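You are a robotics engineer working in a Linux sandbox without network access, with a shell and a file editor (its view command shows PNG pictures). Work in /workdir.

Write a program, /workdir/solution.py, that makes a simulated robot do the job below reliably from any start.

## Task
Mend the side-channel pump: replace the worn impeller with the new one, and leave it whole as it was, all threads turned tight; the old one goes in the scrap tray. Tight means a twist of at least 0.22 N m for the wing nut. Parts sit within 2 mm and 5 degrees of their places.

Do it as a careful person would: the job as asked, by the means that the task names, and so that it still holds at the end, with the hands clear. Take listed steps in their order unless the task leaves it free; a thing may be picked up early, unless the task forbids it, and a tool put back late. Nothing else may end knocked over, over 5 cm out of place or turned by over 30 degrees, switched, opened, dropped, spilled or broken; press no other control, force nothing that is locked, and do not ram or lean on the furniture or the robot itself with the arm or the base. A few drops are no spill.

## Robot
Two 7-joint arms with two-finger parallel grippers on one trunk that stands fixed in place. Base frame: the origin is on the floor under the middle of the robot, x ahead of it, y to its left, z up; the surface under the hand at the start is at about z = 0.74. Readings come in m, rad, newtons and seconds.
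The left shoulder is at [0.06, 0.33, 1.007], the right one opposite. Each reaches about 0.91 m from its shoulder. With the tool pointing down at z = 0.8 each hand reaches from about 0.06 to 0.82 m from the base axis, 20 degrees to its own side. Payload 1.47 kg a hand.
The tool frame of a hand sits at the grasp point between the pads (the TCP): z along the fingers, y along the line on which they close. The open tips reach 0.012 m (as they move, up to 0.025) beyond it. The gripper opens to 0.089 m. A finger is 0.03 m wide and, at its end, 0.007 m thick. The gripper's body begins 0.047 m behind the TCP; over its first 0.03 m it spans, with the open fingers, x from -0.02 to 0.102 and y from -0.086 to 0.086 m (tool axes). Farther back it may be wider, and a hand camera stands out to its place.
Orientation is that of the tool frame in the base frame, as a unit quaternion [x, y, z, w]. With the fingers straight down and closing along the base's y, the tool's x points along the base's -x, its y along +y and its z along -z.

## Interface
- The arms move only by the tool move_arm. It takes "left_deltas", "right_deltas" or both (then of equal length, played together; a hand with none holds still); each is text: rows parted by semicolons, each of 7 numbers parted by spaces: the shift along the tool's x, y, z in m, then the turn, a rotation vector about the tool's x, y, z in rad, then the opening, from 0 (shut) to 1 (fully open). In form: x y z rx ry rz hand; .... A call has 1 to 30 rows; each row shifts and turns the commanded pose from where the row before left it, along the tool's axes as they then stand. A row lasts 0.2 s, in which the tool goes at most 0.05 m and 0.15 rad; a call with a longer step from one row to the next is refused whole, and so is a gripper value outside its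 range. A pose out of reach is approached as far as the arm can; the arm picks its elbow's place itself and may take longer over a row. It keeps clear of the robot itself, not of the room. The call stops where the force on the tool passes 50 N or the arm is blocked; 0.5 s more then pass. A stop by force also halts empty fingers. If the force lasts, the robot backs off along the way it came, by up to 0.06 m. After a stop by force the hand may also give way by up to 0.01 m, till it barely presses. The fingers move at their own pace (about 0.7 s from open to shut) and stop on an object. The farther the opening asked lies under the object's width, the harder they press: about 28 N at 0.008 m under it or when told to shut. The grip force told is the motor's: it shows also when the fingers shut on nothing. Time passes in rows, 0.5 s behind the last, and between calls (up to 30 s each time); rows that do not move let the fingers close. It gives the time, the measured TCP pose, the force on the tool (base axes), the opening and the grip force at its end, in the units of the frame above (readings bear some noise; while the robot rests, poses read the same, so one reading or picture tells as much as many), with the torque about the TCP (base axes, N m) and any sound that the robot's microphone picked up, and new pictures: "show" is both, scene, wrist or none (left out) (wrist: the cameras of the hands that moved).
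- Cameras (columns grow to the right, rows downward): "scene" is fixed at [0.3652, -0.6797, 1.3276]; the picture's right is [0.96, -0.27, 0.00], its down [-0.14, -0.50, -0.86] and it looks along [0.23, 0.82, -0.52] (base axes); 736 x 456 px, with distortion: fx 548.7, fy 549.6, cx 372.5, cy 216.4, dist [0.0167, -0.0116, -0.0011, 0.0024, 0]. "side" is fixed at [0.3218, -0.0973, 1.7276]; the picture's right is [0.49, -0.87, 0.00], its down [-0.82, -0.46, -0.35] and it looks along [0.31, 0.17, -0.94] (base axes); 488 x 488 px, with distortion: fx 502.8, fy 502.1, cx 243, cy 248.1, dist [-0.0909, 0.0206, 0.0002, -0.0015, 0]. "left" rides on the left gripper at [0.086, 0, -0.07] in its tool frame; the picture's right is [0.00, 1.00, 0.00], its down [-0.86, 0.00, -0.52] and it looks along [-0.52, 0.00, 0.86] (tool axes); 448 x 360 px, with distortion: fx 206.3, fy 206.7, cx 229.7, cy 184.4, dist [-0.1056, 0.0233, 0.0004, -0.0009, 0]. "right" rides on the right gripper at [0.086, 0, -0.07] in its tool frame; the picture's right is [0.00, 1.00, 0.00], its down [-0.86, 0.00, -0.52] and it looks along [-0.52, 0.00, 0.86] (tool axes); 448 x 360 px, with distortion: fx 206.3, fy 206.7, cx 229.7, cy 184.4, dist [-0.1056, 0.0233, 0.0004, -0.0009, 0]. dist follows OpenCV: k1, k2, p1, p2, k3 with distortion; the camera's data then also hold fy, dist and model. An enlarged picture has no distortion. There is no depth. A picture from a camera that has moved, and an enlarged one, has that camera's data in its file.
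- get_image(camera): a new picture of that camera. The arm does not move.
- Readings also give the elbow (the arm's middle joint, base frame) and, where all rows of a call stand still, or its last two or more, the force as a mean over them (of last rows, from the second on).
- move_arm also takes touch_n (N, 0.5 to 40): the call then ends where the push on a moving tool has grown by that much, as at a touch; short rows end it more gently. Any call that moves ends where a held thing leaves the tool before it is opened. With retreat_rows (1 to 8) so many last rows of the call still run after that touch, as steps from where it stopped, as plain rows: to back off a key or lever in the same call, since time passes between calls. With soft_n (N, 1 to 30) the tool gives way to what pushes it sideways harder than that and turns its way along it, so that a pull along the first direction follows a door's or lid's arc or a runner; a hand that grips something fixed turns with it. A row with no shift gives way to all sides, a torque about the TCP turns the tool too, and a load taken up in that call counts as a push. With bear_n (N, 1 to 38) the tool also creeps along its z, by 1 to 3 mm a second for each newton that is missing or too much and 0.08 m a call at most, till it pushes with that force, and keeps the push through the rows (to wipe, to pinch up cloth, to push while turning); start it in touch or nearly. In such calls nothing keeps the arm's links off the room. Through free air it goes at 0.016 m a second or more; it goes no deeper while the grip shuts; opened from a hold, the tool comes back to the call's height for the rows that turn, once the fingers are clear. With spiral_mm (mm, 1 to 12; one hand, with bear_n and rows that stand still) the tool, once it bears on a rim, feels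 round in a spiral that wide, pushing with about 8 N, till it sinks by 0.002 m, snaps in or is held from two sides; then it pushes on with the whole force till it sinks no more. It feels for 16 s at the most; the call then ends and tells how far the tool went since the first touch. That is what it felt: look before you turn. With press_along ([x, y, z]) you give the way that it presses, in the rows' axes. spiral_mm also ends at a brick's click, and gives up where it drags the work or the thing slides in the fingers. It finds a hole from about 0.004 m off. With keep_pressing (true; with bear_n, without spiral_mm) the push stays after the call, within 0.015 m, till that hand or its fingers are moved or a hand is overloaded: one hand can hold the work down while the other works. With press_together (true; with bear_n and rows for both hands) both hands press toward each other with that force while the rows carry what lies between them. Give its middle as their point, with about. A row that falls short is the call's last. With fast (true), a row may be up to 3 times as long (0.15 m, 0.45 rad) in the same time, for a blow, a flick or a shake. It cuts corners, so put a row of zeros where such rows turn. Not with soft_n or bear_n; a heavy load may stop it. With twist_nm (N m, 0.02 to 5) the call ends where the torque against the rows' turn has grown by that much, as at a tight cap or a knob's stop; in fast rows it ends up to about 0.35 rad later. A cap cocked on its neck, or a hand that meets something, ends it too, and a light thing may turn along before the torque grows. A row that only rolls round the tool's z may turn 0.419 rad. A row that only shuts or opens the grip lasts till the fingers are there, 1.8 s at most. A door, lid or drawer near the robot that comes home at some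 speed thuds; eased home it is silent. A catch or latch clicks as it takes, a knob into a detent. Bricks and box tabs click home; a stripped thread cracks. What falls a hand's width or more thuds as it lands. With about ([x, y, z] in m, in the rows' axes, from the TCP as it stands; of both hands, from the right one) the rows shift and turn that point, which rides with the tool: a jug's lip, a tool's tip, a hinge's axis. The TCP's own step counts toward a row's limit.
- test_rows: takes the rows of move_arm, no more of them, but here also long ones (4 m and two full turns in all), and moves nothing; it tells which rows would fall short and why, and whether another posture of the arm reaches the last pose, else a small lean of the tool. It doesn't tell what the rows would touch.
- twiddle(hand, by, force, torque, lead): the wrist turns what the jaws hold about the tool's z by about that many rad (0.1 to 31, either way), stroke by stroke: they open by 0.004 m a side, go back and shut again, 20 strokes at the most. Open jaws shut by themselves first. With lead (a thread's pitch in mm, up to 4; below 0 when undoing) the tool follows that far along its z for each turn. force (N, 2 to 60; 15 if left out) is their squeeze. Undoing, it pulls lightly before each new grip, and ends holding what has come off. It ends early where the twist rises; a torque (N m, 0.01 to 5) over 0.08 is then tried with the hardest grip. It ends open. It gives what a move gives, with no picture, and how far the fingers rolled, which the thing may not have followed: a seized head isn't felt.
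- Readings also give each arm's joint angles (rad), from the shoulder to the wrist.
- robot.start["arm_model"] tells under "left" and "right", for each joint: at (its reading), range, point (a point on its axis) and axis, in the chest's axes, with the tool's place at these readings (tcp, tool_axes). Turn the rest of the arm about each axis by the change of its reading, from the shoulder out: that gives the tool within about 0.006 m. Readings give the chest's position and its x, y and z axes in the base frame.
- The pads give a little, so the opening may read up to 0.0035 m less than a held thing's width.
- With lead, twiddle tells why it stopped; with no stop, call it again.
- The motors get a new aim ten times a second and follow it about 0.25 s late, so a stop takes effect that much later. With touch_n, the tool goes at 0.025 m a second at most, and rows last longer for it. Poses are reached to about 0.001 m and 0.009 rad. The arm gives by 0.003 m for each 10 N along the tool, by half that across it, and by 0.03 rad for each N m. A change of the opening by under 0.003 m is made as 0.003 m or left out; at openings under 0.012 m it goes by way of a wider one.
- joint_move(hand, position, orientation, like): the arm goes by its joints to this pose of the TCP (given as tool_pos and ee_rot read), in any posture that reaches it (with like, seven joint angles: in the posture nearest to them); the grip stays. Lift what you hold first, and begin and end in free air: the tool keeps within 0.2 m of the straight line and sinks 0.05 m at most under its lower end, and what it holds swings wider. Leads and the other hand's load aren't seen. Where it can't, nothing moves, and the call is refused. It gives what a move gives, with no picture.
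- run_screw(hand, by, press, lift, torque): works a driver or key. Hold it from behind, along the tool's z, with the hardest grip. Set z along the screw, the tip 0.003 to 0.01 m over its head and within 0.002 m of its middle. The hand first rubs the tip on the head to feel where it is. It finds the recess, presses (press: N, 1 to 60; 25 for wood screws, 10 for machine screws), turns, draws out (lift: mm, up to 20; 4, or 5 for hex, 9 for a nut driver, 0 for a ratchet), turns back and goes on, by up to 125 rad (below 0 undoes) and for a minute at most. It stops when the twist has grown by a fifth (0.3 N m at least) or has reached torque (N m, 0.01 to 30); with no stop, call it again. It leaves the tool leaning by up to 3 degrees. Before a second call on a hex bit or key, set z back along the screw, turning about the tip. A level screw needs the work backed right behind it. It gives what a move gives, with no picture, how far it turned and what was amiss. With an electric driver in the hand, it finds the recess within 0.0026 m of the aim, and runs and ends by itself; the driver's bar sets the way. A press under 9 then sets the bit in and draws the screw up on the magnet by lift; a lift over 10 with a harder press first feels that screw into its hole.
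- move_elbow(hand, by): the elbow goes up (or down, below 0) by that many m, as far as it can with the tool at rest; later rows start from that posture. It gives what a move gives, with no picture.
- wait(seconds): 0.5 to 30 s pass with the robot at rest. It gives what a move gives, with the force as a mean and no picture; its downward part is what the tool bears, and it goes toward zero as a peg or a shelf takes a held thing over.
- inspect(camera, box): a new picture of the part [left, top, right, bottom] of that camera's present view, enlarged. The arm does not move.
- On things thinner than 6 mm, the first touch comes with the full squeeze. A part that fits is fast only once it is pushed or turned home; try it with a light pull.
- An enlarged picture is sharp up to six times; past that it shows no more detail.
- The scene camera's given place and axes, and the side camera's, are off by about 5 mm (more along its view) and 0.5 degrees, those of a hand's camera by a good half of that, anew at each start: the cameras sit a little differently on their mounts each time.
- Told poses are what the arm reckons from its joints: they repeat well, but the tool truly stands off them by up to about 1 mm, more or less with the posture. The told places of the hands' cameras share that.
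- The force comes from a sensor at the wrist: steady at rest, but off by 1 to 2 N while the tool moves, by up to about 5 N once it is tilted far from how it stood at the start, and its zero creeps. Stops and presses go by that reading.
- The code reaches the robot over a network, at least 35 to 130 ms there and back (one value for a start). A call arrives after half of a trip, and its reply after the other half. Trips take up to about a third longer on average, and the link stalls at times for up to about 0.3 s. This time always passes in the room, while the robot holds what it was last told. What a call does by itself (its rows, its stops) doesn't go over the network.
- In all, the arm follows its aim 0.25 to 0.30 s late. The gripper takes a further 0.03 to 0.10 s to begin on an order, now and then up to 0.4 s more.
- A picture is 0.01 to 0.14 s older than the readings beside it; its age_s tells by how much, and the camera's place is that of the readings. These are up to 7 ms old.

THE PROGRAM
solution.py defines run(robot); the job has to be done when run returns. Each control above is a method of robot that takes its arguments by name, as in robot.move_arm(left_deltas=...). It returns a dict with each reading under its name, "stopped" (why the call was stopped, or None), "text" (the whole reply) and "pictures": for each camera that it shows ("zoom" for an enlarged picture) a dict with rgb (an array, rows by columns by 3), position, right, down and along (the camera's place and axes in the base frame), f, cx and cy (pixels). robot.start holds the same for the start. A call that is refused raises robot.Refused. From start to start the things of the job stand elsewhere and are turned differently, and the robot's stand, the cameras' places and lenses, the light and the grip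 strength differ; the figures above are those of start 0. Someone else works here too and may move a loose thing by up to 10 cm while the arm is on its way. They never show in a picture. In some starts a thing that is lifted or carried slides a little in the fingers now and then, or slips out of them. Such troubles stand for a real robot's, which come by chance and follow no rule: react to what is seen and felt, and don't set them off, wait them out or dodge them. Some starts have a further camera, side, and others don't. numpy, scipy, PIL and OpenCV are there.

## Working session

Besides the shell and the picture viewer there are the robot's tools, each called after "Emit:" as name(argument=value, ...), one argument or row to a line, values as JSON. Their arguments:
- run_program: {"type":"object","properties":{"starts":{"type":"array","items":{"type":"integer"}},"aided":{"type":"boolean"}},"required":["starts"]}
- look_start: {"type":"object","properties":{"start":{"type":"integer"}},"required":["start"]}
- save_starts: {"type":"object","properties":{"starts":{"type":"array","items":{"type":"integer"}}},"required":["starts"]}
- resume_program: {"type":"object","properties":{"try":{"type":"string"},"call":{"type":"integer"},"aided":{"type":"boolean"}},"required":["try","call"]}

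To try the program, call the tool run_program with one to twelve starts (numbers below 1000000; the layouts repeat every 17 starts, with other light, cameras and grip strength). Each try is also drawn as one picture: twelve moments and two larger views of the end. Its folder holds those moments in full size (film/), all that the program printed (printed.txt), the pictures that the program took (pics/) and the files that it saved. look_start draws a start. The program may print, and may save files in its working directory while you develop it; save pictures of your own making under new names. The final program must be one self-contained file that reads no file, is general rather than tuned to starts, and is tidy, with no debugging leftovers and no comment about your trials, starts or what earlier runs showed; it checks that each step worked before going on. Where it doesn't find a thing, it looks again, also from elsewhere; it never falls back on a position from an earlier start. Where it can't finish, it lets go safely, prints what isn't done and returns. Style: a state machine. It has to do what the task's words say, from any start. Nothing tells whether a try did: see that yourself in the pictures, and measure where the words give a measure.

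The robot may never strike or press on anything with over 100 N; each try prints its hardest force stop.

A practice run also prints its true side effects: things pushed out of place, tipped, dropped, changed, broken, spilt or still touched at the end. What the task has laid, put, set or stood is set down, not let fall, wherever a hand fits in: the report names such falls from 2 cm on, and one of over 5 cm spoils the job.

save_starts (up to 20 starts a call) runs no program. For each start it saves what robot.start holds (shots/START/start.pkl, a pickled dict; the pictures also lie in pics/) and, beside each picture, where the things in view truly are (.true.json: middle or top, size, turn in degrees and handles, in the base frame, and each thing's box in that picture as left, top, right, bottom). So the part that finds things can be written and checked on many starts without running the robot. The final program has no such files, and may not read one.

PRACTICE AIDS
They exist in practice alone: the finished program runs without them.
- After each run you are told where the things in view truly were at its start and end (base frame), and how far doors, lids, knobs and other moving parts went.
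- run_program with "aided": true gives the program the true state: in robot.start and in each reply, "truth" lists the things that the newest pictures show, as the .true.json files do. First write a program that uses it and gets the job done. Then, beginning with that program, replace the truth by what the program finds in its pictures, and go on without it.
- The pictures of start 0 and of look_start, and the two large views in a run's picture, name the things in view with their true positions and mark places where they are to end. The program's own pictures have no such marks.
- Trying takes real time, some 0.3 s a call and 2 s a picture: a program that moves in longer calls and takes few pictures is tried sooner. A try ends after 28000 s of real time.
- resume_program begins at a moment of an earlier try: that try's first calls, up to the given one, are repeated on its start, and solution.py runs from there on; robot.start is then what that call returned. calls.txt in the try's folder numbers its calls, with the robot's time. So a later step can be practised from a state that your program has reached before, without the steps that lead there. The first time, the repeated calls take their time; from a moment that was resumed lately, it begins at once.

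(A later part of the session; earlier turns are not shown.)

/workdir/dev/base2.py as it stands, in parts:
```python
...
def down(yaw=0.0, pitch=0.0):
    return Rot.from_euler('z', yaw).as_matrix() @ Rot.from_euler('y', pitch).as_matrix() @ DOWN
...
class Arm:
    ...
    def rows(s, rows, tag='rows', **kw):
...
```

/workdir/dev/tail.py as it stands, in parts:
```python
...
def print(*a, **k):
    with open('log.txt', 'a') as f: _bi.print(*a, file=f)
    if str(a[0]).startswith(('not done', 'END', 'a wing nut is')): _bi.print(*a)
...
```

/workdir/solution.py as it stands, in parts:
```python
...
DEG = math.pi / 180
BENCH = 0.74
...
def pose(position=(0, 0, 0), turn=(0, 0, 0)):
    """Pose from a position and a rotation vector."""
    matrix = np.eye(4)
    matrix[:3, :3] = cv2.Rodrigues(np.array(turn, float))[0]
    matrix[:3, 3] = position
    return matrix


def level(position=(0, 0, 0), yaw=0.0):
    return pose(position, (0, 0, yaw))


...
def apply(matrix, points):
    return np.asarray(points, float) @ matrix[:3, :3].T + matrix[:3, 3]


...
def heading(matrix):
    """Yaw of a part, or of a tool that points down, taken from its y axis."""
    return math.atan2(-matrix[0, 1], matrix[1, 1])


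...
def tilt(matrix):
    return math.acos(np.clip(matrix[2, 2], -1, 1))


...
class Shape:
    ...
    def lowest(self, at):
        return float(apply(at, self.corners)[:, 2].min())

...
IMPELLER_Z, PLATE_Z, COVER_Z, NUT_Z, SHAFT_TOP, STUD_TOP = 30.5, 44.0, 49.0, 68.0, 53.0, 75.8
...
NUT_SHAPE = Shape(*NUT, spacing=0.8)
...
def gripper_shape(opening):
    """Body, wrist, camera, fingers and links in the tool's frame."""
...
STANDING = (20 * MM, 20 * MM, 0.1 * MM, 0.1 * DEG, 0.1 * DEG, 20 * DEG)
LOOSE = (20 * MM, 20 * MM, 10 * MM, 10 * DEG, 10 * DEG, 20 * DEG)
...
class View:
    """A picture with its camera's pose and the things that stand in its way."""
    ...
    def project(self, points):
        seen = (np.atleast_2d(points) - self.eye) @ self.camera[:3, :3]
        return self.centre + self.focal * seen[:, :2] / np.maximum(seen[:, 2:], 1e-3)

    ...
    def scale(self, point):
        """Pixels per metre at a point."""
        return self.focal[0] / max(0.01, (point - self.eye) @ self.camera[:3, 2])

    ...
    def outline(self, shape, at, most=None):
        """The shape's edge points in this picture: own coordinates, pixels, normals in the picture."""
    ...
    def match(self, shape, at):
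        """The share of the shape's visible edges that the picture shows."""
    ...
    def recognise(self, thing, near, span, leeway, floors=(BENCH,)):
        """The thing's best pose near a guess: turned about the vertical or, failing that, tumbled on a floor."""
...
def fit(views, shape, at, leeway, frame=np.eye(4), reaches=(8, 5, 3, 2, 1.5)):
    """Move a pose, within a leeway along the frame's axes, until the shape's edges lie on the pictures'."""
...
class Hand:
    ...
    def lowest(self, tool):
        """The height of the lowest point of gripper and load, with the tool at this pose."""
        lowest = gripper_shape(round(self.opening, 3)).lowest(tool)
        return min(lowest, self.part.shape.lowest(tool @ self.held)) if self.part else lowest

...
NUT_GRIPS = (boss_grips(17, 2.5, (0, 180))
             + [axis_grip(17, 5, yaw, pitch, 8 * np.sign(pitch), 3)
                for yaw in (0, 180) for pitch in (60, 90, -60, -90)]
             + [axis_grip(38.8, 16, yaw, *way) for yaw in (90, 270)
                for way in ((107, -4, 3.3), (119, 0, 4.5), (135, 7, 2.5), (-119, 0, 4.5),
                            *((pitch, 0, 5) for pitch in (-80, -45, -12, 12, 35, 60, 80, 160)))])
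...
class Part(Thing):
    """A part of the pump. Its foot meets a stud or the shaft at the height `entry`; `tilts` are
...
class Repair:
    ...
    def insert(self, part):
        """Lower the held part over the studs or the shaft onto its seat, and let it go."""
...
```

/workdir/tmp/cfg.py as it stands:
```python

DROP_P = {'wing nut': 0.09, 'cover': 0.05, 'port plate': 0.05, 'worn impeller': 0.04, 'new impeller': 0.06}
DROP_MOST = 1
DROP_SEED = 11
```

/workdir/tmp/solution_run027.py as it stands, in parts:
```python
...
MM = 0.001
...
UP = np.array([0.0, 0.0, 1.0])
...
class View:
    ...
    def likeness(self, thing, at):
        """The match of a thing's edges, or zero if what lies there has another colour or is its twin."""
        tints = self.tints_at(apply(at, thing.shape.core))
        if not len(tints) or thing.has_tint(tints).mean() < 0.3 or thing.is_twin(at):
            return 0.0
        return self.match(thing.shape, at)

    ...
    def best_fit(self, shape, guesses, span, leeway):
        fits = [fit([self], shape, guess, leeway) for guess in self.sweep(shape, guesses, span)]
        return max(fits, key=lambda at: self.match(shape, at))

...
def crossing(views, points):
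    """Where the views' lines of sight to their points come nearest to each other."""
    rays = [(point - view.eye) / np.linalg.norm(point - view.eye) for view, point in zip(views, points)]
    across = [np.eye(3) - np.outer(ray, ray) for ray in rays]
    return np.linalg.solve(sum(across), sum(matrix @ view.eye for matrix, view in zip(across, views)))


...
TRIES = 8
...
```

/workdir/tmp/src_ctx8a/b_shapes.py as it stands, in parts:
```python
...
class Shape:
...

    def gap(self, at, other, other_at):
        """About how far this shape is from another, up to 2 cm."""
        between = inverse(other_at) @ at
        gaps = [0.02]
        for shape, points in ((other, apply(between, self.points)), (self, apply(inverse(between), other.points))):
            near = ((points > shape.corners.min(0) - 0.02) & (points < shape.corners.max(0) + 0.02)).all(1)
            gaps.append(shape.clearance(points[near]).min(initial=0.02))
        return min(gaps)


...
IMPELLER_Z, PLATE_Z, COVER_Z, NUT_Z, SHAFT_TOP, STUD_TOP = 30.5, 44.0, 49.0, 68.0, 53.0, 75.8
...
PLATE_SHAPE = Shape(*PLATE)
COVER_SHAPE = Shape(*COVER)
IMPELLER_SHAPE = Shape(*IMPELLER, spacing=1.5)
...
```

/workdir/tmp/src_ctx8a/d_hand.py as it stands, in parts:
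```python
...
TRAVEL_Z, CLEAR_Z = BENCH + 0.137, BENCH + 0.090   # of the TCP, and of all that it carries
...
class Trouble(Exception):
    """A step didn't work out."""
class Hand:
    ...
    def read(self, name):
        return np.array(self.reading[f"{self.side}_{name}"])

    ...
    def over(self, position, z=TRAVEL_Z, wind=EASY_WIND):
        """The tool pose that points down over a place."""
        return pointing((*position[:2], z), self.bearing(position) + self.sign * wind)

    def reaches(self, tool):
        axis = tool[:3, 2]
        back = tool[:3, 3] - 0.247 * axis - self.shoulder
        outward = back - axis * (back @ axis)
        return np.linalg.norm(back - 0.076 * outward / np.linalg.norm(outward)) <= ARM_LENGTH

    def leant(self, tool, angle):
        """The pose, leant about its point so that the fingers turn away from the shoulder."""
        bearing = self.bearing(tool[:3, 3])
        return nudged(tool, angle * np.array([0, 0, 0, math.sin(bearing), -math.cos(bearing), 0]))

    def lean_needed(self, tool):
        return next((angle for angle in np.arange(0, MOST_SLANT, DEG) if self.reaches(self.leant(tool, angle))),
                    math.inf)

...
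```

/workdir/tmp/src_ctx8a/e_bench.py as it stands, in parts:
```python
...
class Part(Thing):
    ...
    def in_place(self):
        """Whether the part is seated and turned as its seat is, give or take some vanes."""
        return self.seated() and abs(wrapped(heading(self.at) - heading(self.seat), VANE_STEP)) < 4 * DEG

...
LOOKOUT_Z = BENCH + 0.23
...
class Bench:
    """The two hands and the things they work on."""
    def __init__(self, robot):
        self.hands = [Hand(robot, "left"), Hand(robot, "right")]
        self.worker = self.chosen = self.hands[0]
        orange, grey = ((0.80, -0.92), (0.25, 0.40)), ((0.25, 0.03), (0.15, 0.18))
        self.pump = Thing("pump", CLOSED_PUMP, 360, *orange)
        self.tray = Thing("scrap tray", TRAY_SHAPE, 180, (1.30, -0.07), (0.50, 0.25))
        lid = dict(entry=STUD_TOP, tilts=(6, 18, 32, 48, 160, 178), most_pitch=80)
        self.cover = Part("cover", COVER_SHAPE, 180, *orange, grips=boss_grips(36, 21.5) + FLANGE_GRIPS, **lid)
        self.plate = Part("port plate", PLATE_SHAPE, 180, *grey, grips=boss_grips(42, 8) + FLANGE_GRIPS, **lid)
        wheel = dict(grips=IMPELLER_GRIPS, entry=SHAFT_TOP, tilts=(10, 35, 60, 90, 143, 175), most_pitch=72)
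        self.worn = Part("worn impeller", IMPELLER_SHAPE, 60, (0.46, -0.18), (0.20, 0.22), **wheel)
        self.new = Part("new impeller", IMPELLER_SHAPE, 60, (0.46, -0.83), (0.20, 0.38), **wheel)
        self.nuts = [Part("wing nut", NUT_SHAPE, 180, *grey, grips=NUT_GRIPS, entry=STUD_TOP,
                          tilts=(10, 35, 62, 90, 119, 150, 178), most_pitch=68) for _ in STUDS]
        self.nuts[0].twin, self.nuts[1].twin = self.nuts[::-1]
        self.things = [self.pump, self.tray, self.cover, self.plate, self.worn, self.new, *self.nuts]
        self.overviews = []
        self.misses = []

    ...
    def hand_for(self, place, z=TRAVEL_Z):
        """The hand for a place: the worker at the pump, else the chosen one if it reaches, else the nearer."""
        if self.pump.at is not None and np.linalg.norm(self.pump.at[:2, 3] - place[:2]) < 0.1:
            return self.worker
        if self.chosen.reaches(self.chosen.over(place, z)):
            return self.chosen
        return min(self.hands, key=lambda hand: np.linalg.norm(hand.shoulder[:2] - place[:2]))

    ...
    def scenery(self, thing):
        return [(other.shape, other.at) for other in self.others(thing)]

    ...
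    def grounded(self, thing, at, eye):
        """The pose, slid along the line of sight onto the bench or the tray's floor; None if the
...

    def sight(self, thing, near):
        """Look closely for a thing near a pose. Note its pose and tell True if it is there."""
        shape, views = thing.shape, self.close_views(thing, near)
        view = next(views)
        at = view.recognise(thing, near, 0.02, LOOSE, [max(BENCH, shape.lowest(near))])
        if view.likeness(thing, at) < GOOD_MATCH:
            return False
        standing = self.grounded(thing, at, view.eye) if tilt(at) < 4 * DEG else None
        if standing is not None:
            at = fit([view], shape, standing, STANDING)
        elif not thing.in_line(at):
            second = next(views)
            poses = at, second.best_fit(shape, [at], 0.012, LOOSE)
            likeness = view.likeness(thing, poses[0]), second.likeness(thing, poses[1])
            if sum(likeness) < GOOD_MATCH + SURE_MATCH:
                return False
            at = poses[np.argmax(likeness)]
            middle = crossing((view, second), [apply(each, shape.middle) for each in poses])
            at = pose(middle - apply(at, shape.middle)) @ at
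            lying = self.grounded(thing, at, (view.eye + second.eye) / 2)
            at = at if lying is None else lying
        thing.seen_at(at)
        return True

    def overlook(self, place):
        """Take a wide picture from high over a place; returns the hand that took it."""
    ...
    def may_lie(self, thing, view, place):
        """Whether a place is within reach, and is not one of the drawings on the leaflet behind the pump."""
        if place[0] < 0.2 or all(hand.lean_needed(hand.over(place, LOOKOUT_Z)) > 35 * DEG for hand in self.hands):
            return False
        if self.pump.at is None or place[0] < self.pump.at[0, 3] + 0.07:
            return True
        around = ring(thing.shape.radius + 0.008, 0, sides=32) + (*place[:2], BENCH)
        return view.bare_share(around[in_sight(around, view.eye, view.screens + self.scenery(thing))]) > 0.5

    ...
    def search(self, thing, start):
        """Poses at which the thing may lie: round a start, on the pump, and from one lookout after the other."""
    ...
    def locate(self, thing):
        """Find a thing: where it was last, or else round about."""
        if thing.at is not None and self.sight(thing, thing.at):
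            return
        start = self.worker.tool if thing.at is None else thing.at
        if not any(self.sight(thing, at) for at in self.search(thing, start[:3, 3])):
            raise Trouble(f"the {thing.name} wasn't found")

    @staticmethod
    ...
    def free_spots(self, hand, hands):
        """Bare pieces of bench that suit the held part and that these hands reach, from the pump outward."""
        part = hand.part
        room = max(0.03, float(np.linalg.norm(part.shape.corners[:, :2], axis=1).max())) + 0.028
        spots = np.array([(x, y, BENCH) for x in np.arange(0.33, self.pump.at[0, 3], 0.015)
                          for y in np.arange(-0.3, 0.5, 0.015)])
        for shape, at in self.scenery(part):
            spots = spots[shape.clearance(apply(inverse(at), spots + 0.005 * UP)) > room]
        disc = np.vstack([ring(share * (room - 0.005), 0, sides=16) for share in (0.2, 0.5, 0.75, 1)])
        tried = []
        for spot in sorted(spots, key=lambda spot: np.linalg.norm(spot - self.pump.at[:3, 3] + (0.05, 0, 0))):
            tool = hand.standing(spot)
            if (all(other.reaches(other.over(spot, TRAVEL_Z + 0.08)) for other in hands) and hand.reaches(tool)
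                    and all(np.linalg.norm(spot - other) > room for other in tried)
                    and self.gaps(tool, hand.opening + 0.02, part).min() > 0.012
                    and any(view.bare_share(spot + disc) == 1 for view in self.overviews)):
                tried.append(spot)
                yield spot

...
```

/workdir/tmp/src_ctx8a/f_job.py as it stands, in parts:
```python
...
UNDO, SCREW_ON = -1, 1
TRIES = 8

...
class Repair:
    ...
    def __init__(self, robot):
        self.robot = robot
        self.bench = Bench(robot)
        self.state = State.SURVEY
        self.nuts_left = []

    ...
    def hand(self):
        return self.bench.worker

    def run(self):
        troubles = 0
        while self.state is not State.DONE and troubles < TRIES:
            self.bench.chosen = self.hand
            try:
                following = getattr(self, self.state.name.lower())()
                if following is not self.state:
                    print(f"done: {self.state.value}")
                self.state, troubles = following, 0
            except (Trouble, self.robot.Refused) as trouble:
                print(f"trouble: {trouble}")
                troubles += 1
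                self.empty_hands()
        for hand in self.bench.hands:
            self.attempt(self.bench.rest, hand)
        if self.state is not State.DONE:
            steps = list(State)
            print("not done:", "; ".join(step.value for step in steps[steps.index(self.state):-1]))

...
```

```bash
cd /workdir; for s in 501 502; do echo == $s; grep -E "SHAFT_SHAPE|SIGHT new|IN HAND True new|MOUNT" runs/030_start$s/log.txt | cut -c1-190 | tail -7; done; echo; grep -h "SHAFT_SHAPE" runs/030_*/log.txt runs/026_*/log.txt | awk '{print $(NF-3), $NF}' | tr '\n' ';'; echo; grep -h MOUNT runs/030_*/log.txt | awk '{print $(NF-1)}' | tr '\n' ' '; echo; grep -B4 "turn freely" runs/030_start506/log.txt | cut -c1-190; grep -c "turn freely" runs/02[0-6]_*/log.txt | grep -v ":0"; cat dev/mont.py; f=runs/030_start512/log.txt; grep -E "recog v|SIGHT wing nut True" $f | sed -n 1,40p | grep -E "wing nut" | cut -c1-110
```

```text
== 501
   SIGHT new impeller True [570.3 -47.5 740. ] y51.1 t0.0 mid [570.3 -47.5 754. ] low 740.0 [([0.569, -0.047, 0.754], 81.0, 0)]
   SIGHT new impeller True [570.8 -47.6 740. ] y39.4 t0.0 mid [570.8 -47.6 754. ] low 740.0 [([0.57, -0.047, 0.754], 69.0, 0)]
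   SIGHT new impeller True [574.1 -48.7 740. ] y46.6 t0.0 mid [574.1 -48.7 754. ] low 740.0 [([0.573, -0.048, 0.754], 76.0, 0)]
   SIGHT new impeller False [([0.594, 0.014, 0.754], 71.0, 0)]
   SIGHT new impeller True [594.8  13.5 740. ] y41.1 t0.0 mid [594.8  13.5 754. ] low 740.0 [([0.594, 0.014, 0.754], 71.0, 0)]
     IN HAND True new impeller [-1.42 -0.73 41.53] askew 0.6
   SIGHT new impeller True [620.9 149.4 769.8] y62.9 t0.3 mid [620.9 149.4 783.8] low 769.6 [([0.62, 0.15, 0.784], 93.0, 0)]
== 502
     match v77 SHAFT_SHAPE [619.7 100.3 740. ] y0.3 t0.0 = 0.83
   SIGHT new impeller True [687.8 -39.9 740. ] y-0.1 t0.0 mid [687.8 -39.9 754. ] low 740.0 [([0.691, -0.038, 0.754], 90.0, 0)]
   SIGHT new impeller True [407.1 120.7 740. ] y32.4 t0.0 mid [407.1 120.6 754. ] low 740.0 [([0.407, 0.121, 0.754], 123.0, 0)]
   SIGHT new impeller False [([0.482, 0.167, 0.765], 72.0, 22)]
   SIGHT new impeller True [476.9 169.3 751.8] y9.9 t21.7 mid [481.7 167.3 764.8] low 740.0 [([0.482, 0.167, 0.765], 72.0, 22)]
     IN HAND True new impeller [-1.61 -0.71 39.77] askew 0.1
   SIGHT new impeller True [619.9 100.1 769.8] y3.0 t0.1 mid [619.9 100.1 783.8] low 769.8 [([0.62, 0.1, 0.784], 33.0, 0)]

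y0.4 0.88;y0.3 0.83;y0.3 0.85;y60.1 0.80;y60.1 0.80;y60.6 0.74;y0.1 0.77;y59.6 0.87;y-0.4 0.83;y0.1 0.78;y60.3 0.85;y0.2 0.84;y0.3 0.78;y60.9 0.81;y-0.4 0.81;y-0.2 0.83;y60.3 0.83;y-0.0 0.79;y0.3 0.84;y-0.1 0.84;y0.1 0.79;y-0.2 0.74;y-0.0 0.83;y0.4 0.86;
y0.1 y-0.1 y0.2 y-0.0 y0.3 y0.4 y0.1 y-0.3 y-0.2 y-0.1 y0.4 y0.2 
    #82 146.2 l reach_for<stroke n3 p[619.1 312.5 844.6] u92.2 l0.2 F[ 0.2 -0.1  0.2] Tz0.0 w46.8 e1 j[ 0.   0.4 -0. ] 
    #83 149.2 l stroke<take_nut_off n10 p[620.1 310.9 847.4] u272.6 l0.4 F[ 1.9 -3.2 -0.3] Tz-0.02 w4.0 e56 j[ 0.5  0.5 -0.5] 
    #84 152.6 l reach_for<stroke n9 p[619.4 312.2 847.2] u92.0 l0.0 F[ 0.5 -0.4  0.4] Tz0.0 w46.8 e2 j[0.  0.4 0. ] 
    #85 154.5 l stroke<take_nut_off n10 p[620.2 312.7 835.9] u92.6 l0.2 F[ 0.1 -0.1  0.5] Tz0.0 w16.8 e3 j[0.  0.4 0. ] STOP
trouble: a wing nut doesn't turn freely
import sys
from PIL import Image
# usage: mont.py out cols scale files...
out, cols, scale = sys.argv[1], int(sys.argv[2]), float(sys.argv[3])
ims=[Image.open(f).convert('RGB') for f in sys.argv[4:]]
ims=[i.resize((int(i.width*scale),int(i.height*scale)),Image.LANCZOS) for i in ims]
w=max(i.width for i in ims);h=max(i.height for i in ims)
W=Image.new('RGB',(w*cols,h*((len(ims)+cols-1)//cols)))
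for k,i in enumerate(ims): W.paste(i,((k%cols)*w,(k//cols)*h))
W.save(out)
     recog v15 wing nut [501.2 154.9 740. ] y50.0 t1.8 = 0.00 (m 0.01)
     recog v17 wing nut [418.4 152.4 753.7] y81.8 t119.9 = 0.66 (m 0.66)
     recog v18 wing nut [418.  152.9 753.9] y83.0 t118.8 = 0.66 (m 0.66)
   SIGHT wing nut True [418.1 152.1 751.9] y83.0 t118.9 mid [409.1 153.3 746.9] low 740.0 [([0.62, 0.212, 0.81
     recog v20 wing nut [438.4 175.2 751.5] y104.4 t117.4 = 0.72 (m 0.72)
   SIGHT wing nut True [437.5 174.8 753.6] y104.4 t117.4 mid [429.8 169.7 748.8] low 740.0 [([0.62, 0.212, 0.8
     recog v22 wing nut [430.6 169.  751.8] y166.2 t120.9 = 0.64 (m 0.64)
   SIGHT wing nut True [430.4 169.1 752.5] y-177.9 t116.4 mid [428.6 160.  747.8] low 740.0 [([0.62, 0.212, 0.
     recog v24 wing nut [432.5 164.7 751. ] y109.0 t114.9 = 0.72 (m 0.72)
   SIGHT wing nut True [432.  164.6 751.9] y109.0 t114.9 mid [424.  159.7 747.5] low 740.0 [([0.62, 0.212, 0.8
     recog v26 wing nut [448.8 168.9 751.9] y106.9 t118.4 = 0.70 (m 0.70)
   SIGHT wing nut True [448.1 168.7 753.2] y106.9 t118.4 mid [440.2 164.  748.3] low 740.0 [([0.62, 0.212, 0.8
     recog v28 wing nut [464.4 167.8 750.3] y149.9 t116.6 = 0.69 (m 0.69)
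   SIGHT wing nut True [463.3 167.7 751.8] y168.7 t114.0 mid [459.2 159.2 747.5] low 740.0 [([0.62, 0.212, 0.8
     recog v30 wing nut [463.3 161.2 753.3] y108.3 t117.8 = 0.65 (m 0.65)
   SIGHT wing nut True [463.8 161.4 751.8] y108.3 t117.8 mid [455.1 158.5 747. ] low 740.0 [([0.62, 0.212, 0.8
     recog v51 wing nut [494.9 245.1 740.9] y-11.1 t0.3 = 0.79 (m 0.79)
   SIGHT wing nut True [495.1 244.9 740. ] y-11.1 t0.0 mid [495.1 244.9 750.4] low 740.0 [([0.48, 0.149, 0.75]
     recog v52 wing nut [493.3 243.7 742.1] y-11.1 t0.6 = 0.77 (m 0.77)
   SIGHT wing nut True [494.3 244.1 740. ] y-11.3 t0.0 mid [494.3 244.1 750.4] low 740.0 [([0.48, 0.149, 0.75]
     recog v54 wing nut [479.  149.2 741.3] y70.4 t0.1 = 0.81 (m 0.81)
   SIGHT wing nut True [479.6 149.4 740. ] y-109.5 t0.0 mid [479.6 149.4 750.4] low 740.0 [([0.48, 0.149, 0.75
```

```bash
cd /workdir; cat > tmp/n1.py <<'E'
import sys,pickle; sys.path.insert(0,'/workdir')
from solution import *
def load(d,i):
    p=pickle.load(open(f'{d}/v{i:03d}.pkl','rb')); T=np.eye(4); T[:3,:3]=p['R']; T[:3,3]=p['tcp']
    return View(p,p['mount'],[(gripper_shape(round(p['w'],3)),T)],p['bench']),p
class R: start=None
nut=Part("wing nut", NUT_SHAPE, 180, (0.25, 0.03), (0.15, 0.18), grips=NUT_GRIPS, entry=STUD_TOP, tilts=(10, 35, 62, 90, 119, 150, 178), most_pitch=68)
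def draw(v,at,col):
    im=v.rgb.copy(); _,px,_=v.outline(NUT_SHAPE,at)
    for u,w in px: cv2.circle(im,(int(round(u)),int(round(w))),1,col,-1)
    c=v.project(apply(at,NUT_SHAPE.middle))[0].astype(int); r=int(0.028*v.scale(at[:3,3]))
    im=np.pad(im,((r,r),(r,r),(0,0)))[c[1]:c[1]+2*r,c[0]:c[0]+2*r]
    return cv2.resize(im,(300,300))
if __name__=='__main__':
  d='runs/030_start512'; rows=[]
  for i,(x,y,yaw) in ((20,(0.431,0.17,123)),(24,(0.425,0.16,121)),(28,(0.46,0.159,155))):
    vs=[load(d,i)[0],load(d,i+1)[0]]; row=[]
    lying=pose(turn=(119*DEG,0,0))@pose(-NUT_SHAPE.middle)
    c=[level((x,y,BENCH-NUT_SHAPE.lowest(lying)),(yaw+k)*DEG)@lying for k in (0,180)]
    c=[fit(vs,NUT_SHAPE,a,STANDING) for a in c]; true=max(c,key=lambda a:sum(v.match(NUT_SHAPE,a) for v in vs))
    est=vs[0].recognise(nut,level((x,y,BENCH)),0.02,LOOSE)
    print(i,'true',[round(v.match(NUT_SHAPE,true),2) for v in vs],heading(true)/DEG,'est',[round(v.match(NUT_SHAPE,est),2) for v in vs],heading(est)/DEG,tilt(est)/DEG, 'wing axis', est[:3,0].round(2), true[:3,0].round(2), 'axis', est[:3,2].round(2), true[:3,2].round(2))
    rows.append(np.hstack([draw(v,a,col) for v in vs for a,col in ((est,(255,0,0)),(true,(255,255,0)))]))
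  cv2.imwrite('tmp/n1.png',np.vstack(rows)[...,::-1])
E
python tmp/n1.py
```

```text
20 true [0.58, 0.53] 123.28347003566091 est [0.72, 0.49] 115.70982728193157 118.28739141314729 wing axis [ 0.53 -0.85  0.06] [ 0.55 -0.84  0.  ] axis [-0.73 -0.49 -0.47] [-0.73 -0.48 -0.48]
24 true [0.57, 0.53] 120.71270335236129 est [0.72, 0.41] 107.71315664736059 114.80752610130348 wing axis [ 0.48 -0.87  0.09] [ 0.51 -0.86  0.  ] axis [-0.77 -0.48 -0.42] [-0.75 -0.45 -0.48]
28 true [0.62, 0.53] 154.21509624493237 est [0.69, 0.39] 150.2162343333936 116.66340104100821 wing axis [ 0.9  -0.44  0.03] [ 0.9  -0.44 -0.  ] axis [-0.38 -0.81 -0.45] [-0.38 -0.79 -0.48]
```

View /workdir/tmp/n1.png

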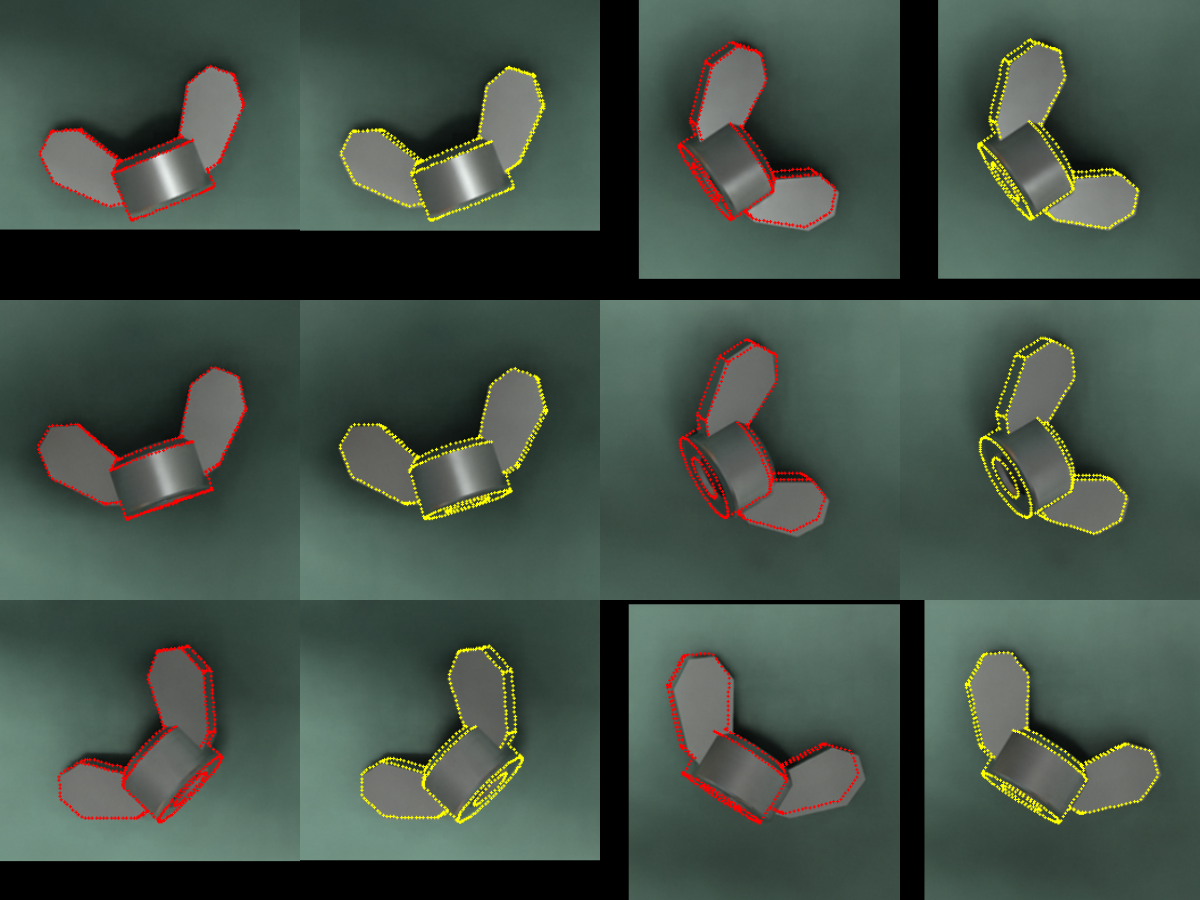

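```bash
cd /workdir; cat > tmp/n2.py <<'E'
import sys; sys.path.insert(0,'/workdir/tmp')
from n1 import *
d='runs/030_start502'
a,_=load(d,16); b,_=load(d,17)
im=a.rgb.copy()
for x in (0.2,0.25,0.3):
    for y in np.arange(-0.7,0.6,0.01):
        p=np.array([x,y,BENCH]); 
        if (p-a.eye)@a.camera[:3,2]>0.05:
            u=a.project(p)[0]; cv2.circle(im,(int(u[0]),int(u[1])),1,(255,0,0) if x==0.2 else (255,255,0) if x==0.25 else (0,255,255),-1)
u=a.project(np.array([0.227,-0.357,0.76]))[0]; cv2.circle(im,(int(u[0]),int(u[1])),10,(255,0,255),1)
h=420
cv2.imwrite('tmp/n2.png',np.hstack([cv2.resize(i,(int(i.shape[1]*h/i.shape[0]),h)) for i in (im,b.rgb)])[...,::-1])
E
python tmp/n2.py; grep -h "SIGHT.*True" runs/02*/log.txt runs/030*/log.txt | grep -o "mid \[[^]]*\]" | tr -d 'mid[]' | awk '{if($1<380) print $1,$2}' | sort -n | head -12 | tr '\n' ';'
```

```text
303.9 128.5;312.4 43.7;312.5 44.3;313.4 41.3;313.7 41.9;319.3 37.2;323.1 34.7;323.2 34.5;323.6 33.4;331.3 145.;349. -4.6;362.1 92.7;
```

View /workdir/tmp/n2.png

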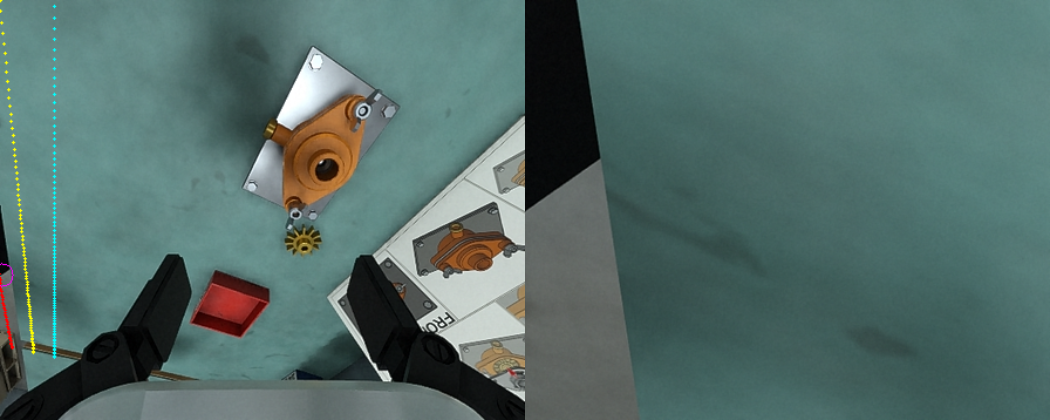

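```bash
cd /workdir; python - <<'E'
def sub(p, old, new):
    s=open(p).read(); assert s.count(old)==1, (p, old, s.count(old)); open(p,'w').write(s.replace(old,new))
sub('src/b_shapes.py', '''    def gap(self, at, other, other_at):
''', '''    def resting(self, at):
        """The pose, tipped onto the broadest of the shape's sides that nearly face down."""
        hull = ConvexHull(apply(at, self.corners))
        first, second, third = hull.points[hull.simplices.T]
        areas = np.linalg.norm(np.cross(second - first, third - first), axis=1)
        normal = hull.equations[np.argmax(np.log(areas + 1e-12) - 100 * hull.equations[:, 2]), :3]
        middle = apply(at, self.middle)
        return pose(middle, np.cross(UP, normal)) @ pose(-middle) @ at

    def gap(self, at, other, other_at):
''')
sub('src/d_hand.py', '''    def leant(self, tool, angle):
''', '''    def serves(self, place, z):
        """Whether the hand gets over a place without leaning and without crowding the other arm."""
        return self.sign * place[1] > -0.2 and self.reaches(self.over(place, z))

    def leant(self, tool, angle):
''')
sub('src/e_bench.py', "if self.chosen.reaches(self.chosen.over(place, z)):", "if self.chosen.serves(place, z):")
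sub('src/e_bench.py', "all(other.reaches(other.over(spot, TRAVEL_Z + 0.08)) for other in hands)", "all(other.serves(spot, TRAVEL_Z + 0.08) for other in hands)")
sub('src/e_bench.py', '''        """Whether a place is within reach, and is not one of the drawings on the leaflet behind the pump."""
        if place[0] < 0.2 or all(hand.lean_needed(hand.over(place, LOOKOUT_Z)) > 35 * DEG for hand in self.hands):
''', '''        """Whether a place is on the bench, within reach, and not a drawing on the leaflet behind the pump."""
        if place[0] < 0.25 or all(hand.lean_needed(hand.over(place, LOOKOUT_Z)) > 35 * DEG for hand in self.hands):
''')
sub('src/e_bench.py', '''            lying = self.grounded(thing, at, (view.eye + second.eye) / 2)
            at = at if lying is None else lying
''', '''            eye = (view.eye + second.eye) / 2
            lying = self.grounded(thing, at, eye)
            if lying is not None and all(shape.gap(lying, *other) > 3 * MM for other in self.scenery(thing)):
                lying = self.grounded(thing, shape.resting(at), eye)
            at = at if lying is None else lying
''')
sub('src/e_bench.py', '''        if not any(self.sight(thing, at) for at in self.search(thing, start[:3, 3])):
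            raise Trouble(f"the {thing.name} wasn't found")
''', '''        for at in self.search(thing, start[:3, 3]):
            try:
                if self.sight(thing, at):
                    return
            except Trouble as trouble:
                print(f"trouble: {trouble}")
        raise Trouble(f"the {thing.name} wasn't found")
''')
sub('src/e_bench.py', "VANE_STEP)) < 4 * DEG", "VANE_STEP)) < 3.5 * DEG")
sub('src/f_job.py', "TRIES = 8", "TRIES = 12")
sub('src/f_job.py', '''        self.robot = robot
        self.bench = Bench(robot)
''', '''        self.faults = Trouble, robot.Refused, ValueError, cv2.error
        self.bench = Bench(robot)
''')
s=open('src/f_job.py').read().replace("except (Trouble, self.robot.Refused) as trouble","except self.faults as trouble"); open('src/f_job.py','w').write(s)
E
grep -n "self.robot" src/f_job.py; ./build.sh
cat > tmp/n3.py <<'E'
import sys,re,glob,ast; sys.path.insert(0,'/workdir/tmp')
from n1 import *
from multiprocessing import Pool
orange, grey = ((0.80, -0.92), (0.25, 0.40)), ((0.25, 0.03), (0.15, 0.18))
lid = dict(entry=STUD_TOP, tilts=(6, 18, 32, 48, 160, 178), most_pitch=80, grips=[])
wheel = dict(grips=[], entry=SHAFT_TOP, tilts=(10, 35, 60, 90, 143, 175), most_pitch=72)
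P={'wing nut':nut,'cover':Part("cover", COVER_SHAPE, 180, *orange, **lid),'port plate':Part("port plate", PLATE_SHAPE, 180, *grey, **lid),
 'worn impeller':Part("worn impeller", IMPELLER_SHAPE, 60, (0.46, -0.18), (0.20, 0.22), **wheel),'new impeller':Part("new impeller", IMPELLER_SHAPE, 60, (0.46, -0.83), (0.20, 0.38), **wheel)}
jobs=[]
for f in sorted(glob.glob('runs/02[2-6]_*/log.txt')+glob.glob('runs/030_*/log.txt')):
    vs=[]
    for l in open(f):
        m=re.match(r'   view (\d+)',l)
        if m: vs.append(int(m[1]))
        m=re.match(r'   SIGHT (.*) True .* t([\d.]+) mid \[(.*?)\] low ([\d.]+) (\[.*\])',l)
        if m and float(m[2])>4 and float(m[4])<740.5 and m[1] in P:
            mid=np.array(m[3].split(),float)/1e3; tr=ast.literal_eval(m[5])
            tr=[t for t in tr if np.linalg.norm(np.array(t[0])-mid)<0.01]
            if tr: jobs.append((f[:-8],vs[-2],vs[-1],m[1],mid,tr[0]))
def work(j):
    d,a,b,name,mid,tr=j; th=P[name]; sh=th.shape
    try: view,second=load(d,a)[0],load(d,b)[0]
    except FileNotFoundError: return None
    at=view.recognise(th,level((*mid[:2],BENCH)),0.02,LOOSE)
    poses=at,second.best_fit(sh,[at],0.012,LOOSE); lk=view.likeness(th,poses[0]),second.likeness(th,poses[1])
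    at=poses[np.argmax(lk)]; middle=crossing((view,second),[apply(e,sh.middle) for e in poses]); at=pose(middle-apply(at,sh.middle))@at
    eye=(view.eye+second.eye)/2
    def ground(at):
        s,dr=at[:3,3]-eye,BENCH-sh.lowest(at); return pose(s*dr/s[2])@at
    old=ground(at); new=ground(sh.resting(at))
    def err(a): return f"t{tilt(a)/DEG:.0f} roll{math.asin(a[2,0])/DEG:.0f} d{((apply(a,sh.middle)-tr[0])*1e3).round(1)}"
    return f"{d[5:].replace('_start','/')} {name[:8]} T{tr[2]} | {err(old)} | {err(new)}"
if __name__=='__main__':
    np.set_printoptions(suppress=True); cv2.setNumThreads(1); print(len(jobs))
    with Pool(8) as p: out=[r for r in p.map(work,jobs) if r]
    open('tmp/n3.txt','w').write('\n'.join(out))
E
OMP_NUM_THREADS=1 timeout 560 python tmp/n3.py; grep -v "wing nut T119" tmp/n3.txt | awk '!s[$1$2$3$4]++' | cut -c1-110 | head -30; echo; grep "wing nut T119" tmp/n3.txt | cut -d'|' -f2- | head -24
```

```text
1683 solution.py
104
022/204 port pla T4 | t4 roll-1 d[-0.   0.2  0.6] | t0 roll-0 d[ 0.2 -1.3 -4.8]
022/204 port pla T15 | t15 roll14 d[-0.3 -0.7  0.3] | t0 roll0 d[  0.6   2.5 -10.7]
022/204 wing nut T90 | t90 roll-11 d[-0.2  0.6  0.5] | t90 roll-20 d[-0.2  0.7  0.4]
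022/205 worn imp T7 | t6 roll5 d[-1.9 -0.6 -0.7] | t0 roll0 d[-1.1 -1.3 -4. ]
022/206 wing nut T180 | t177 roll3 d[0.5 0.7 1.1] | t180 roll0 d[0.5 0.4 0.4]
022/206 port pla T25 | t155 roll22 d[ 4.4 -3.  -9.3] | t151 roll25 d[ 4.4 -2.7 -8.4]
022/206 worn imp T21 | t21 roll17 d[ 0.3 -2.2  0.4] | t0 roll0 d[-1.5  0.  -9.8]
022/206 port pla T16 | t16 roll-14 d[0.2 0.4 0.5] | t0 roll-0 d[ -0.6  -3.  -10.7]
022/209 cover T26 | t26 roll25 d[-0.2  1.9 -0.1] | t1 roll1 d[ -1.5  -3.  -16.3]
022/211 worn imp T21 | t21 roll13 d[-1.3 -1.5 -0.4] | t0 roll0 d[  1.5  -3.2 -10.7]
022/213 wing nut T90 | t86 roll18 d[-0.4  1.2  1.1] | t90 roll20 d[-0.3  1.4  0.4]
022/216 worn imp T180 | t180 roll0 d[-0.2  0.3  0.1] | t180 roll0 d[-0.2  0.3  0. ]
022/217 new impe T9 | t9 roll9 d[ 0.9 -0.  -0. ] | t0 roll0 d[ 1.6  1.3 -5. ]
022/218 wing nut T90 | t90 roll12 d[-0.4  1.2  0.5] | t90 roll20 d[-0.4  1.2  0.4]
022/219 port pla T13 | t14 roll12 d[0.9 0.2 1.1] | t0 roll0 d[ 0.8 -3.2 -9.7]
022/219 port pla T178 | t177 roll3 d[0.7 0.5 0.2] | t180 roll0 d[ 0.6  0.2 -0.8]
022/220 cover T39 | t167 roll12 d[  5.3 -12.6 -19.7] | t180 roll0 d[  5.1 -13.8 -23. ]
022/220 worn imp T13 | t13 roll4 d[ 0.1 -1.3 -0.3] | t0 roll0 d[ 1.6 -2.4 -6.9]
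022/220 port pla T12 | t12 roll-10 d[ 0.   0.  -0.2] | t0 roll-0 d[-1.2 -2.3 -8.7]
023/216 worn imp T180 | t180 roll0 d[-0.2  0.5  0.1] | t180 roll0 d[-0.1  0.5  0. ]
024/219 port pla T178 | t179 roll1 d[ 0.9 -0.1 -0.3] | t180 roll0 d[ 0.9  0.  -0.8]
025/216 worn imp T180 | t180 roll0 d[-0.2  0.4  0.1] | t180 roll0 d[-0.2  0.3  0. ]
026/304 cover T13 | t13 roll11 d[ 0.4  0.  -0.1] | t0 roll0 d[ 0.1 -2.7 -8.9]
030/501 port pla T21 | t21 roll10 d[ 0.1 -0.6 -0.2] | t0 roll0 d[  3.2   6.1 -22.3]
030/501 worn imp T180 | t180 roll-0 d[0.5 3.8 0. ] | t180 roll-0 d[0.5 3.8 0. ]
030/502 new impe T22 | t22 roll2 d[-0.3  0.3 -0.2] | t1 roll0 d[ -0.7  -2.9 -10.7]
030/503 worn imp T180 | t180 roll0 d[-3.8 -0.   0.1] | t180 roll0 d[-3.7 -0.   0. ]
030/504 wing nut T17 | t16 roll-16 d[-0.4 -1.1  0.3] | t0 roll-0 d[ 0.1 -1.4 -1.6]
030/509 port pla T32 | t32 roll28 d[1.8 0.1 0.8] | t2 roll1 d[ -0.9  -6.3 -19.6]
030/510 port pla T7 | t7 roll7 d[0.7 0.1 0.7] | t0 roll0 d[ 0.5 -1.5 -4.8]

 t119 roll-0 d[ 0.3  0.  -0.1] | t119 roll-0 d[ 0.3  0.  -0.2]
 t120 roll0 d[ 0.2  0.  -0.1] | t119 roll0 d[ 0.2 -0.  -0.2]
 t119 roll0 d[-0.2 -0.3 -0.1] | t119 roll0 d[-0.2 -0.3 -0.2]
 t119 roll0 d[ 0.5 -0.6 -0.1] | t119 roll0 d[ 0.5 -0.6 -0.2]
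 t115 roll11 d[-0.5 -0.7  2. ] | t119 roll0 d[-0.2 -0.  -0.2]
 t115 roll11 d[-0.5 -0.7  2.1] | t119 roll0 d[-0.1  0.  -0.2]
 t115 roll7 d[-0.1 -0.4  1.1] | t119 roll0 d[ 0.1 -0.  -0.2]
 t122 roll2 d[ 0.4 -0.2  0.6] | t119 roll0 d[ 0.4 -0.  -0.2]
 t117 roll-3 d[0.6 0.5 0.5] | t119 roll-0 d[ 0.7  0.7 -0.2]
 t119 roll-0 d[-0.7 -0.2 -0.1] | t119 roll-0 d[-0.7 -0.3 -0.2]
 t117 roll4 d[0.1 0.2 0.6] | t119 roll0 d[ 0.1 -0.1 -0.2]
 t119 roll0 d[ 0.4  0.8 -0.1] | t119 roll0 d[ 0.4  0.8 -0.2]
 t119 roll1 d[ 0.5  1.1 -0.1] | t119 roll0 d[ 0.5  1.  -0.2]
 t120 roll1 d[-0.9  1.3  0. ] | t119 roll0 d[-0.8  1.3 -0.2]
 t120 roll1 d[-0.4  1.   0.2] | t119 roll0 d[-0.4  1.1 -0.2]
 t119 roll0 d[-0.1 -0.  -0.1] | t119 roll0 d[-0.1 -0.1 -0.2]
 t117 roll7 d[0.8 0.1 1.3] | t119 roll0 d[ 1.  -0.4 -0.2]
 t118 roll2 d[ 0.2 -1.8  0.3] | t119 roll0 d[ 0.2 -1.9 -0.2]
 t119 roll-0 d[ 0.9 -0.9 -0.1] | t119 roll-0 d[ 0.9 -0.9 -0.2]
 t119 roll-0 d[ 1.   0.4 -0.2] | t119 roll-0 d[ 1.   0.4 -0.2]
 t119 roll-0 d[ 1.6  0.3 -0.1] | t119 roll-0 d[ 1.6  0.3 -0.2]
 t119 roll0 d[-0.   0.1 -0.1] | t119 roll0 d[-0.1  0.1 -0.2]
 t119 roll0 d[ 1.6  0.6 -0.2] | t119 roll0 d[ 1.6  0.6 -0.2]
 t116 roll9 d[1.2 1.  1.8] | t119 roll0 d[ 1.1  0.4 -0.2]
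```

```bash
cd /workdir; python - <<'E'
def sub(p, old, new):
    s=open(p).read(); assert s.count(old)==1, (p, old, s.count(old)); open(p,'w').write(s.replace(old,new))
sub('src/e_bench.py', '''            at = pose(middle - apply(at, shape.middle)) @ at
            eye = (view.eye + second.eye) / 2
            lying = self.grounded(thing, at, eye)
            if lying is not None and all(shape.gap(lying, *other) > 3 * MM for other in self.scenery(thing)):
                lying = self.grounded(thing, shape.resting(at), eye)
            at = at if lying is None else lying
''', '''            at = self.laid(thing, pose(middle - apply(at, shape.middle)) @ at, (view.eye + second.eye) / 2)
''')
sub('src/e_bench.py', '''    def sight(self, thing, near):
''', '''    def laid(self, thing, at, eye):
        """The pose of a fallen thing: on the bench if it is near that, and on a side unless it is propped up."""
        shape = thing.shape
        lying, resting = (self.grounded(thing, each, eye) for each in (at, shape.resting(at)))
        if lying is None or resting is None:
            return at if lying is None else lying
        propped = (apply(lying, shape.middle)[2] > apply(resting, shape.middle)[2] + 3 * MM
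                   or any(shape.gap(lying, *other) < 3 * MM for other in self.scenery(thing)))
        return lying if propped else resting

    def sight(self, thing, near):
''')
E
sed -i 's/DROP_SEED = 11/DROP_SEED = 12/' tmp/cfg.py; ./build.sh tmp/cfg.py dev/tail.py; awk 'length > 120 {print FILENAME": "FNR": "length}' src/*.py
```

```text
1813 solution.py
```

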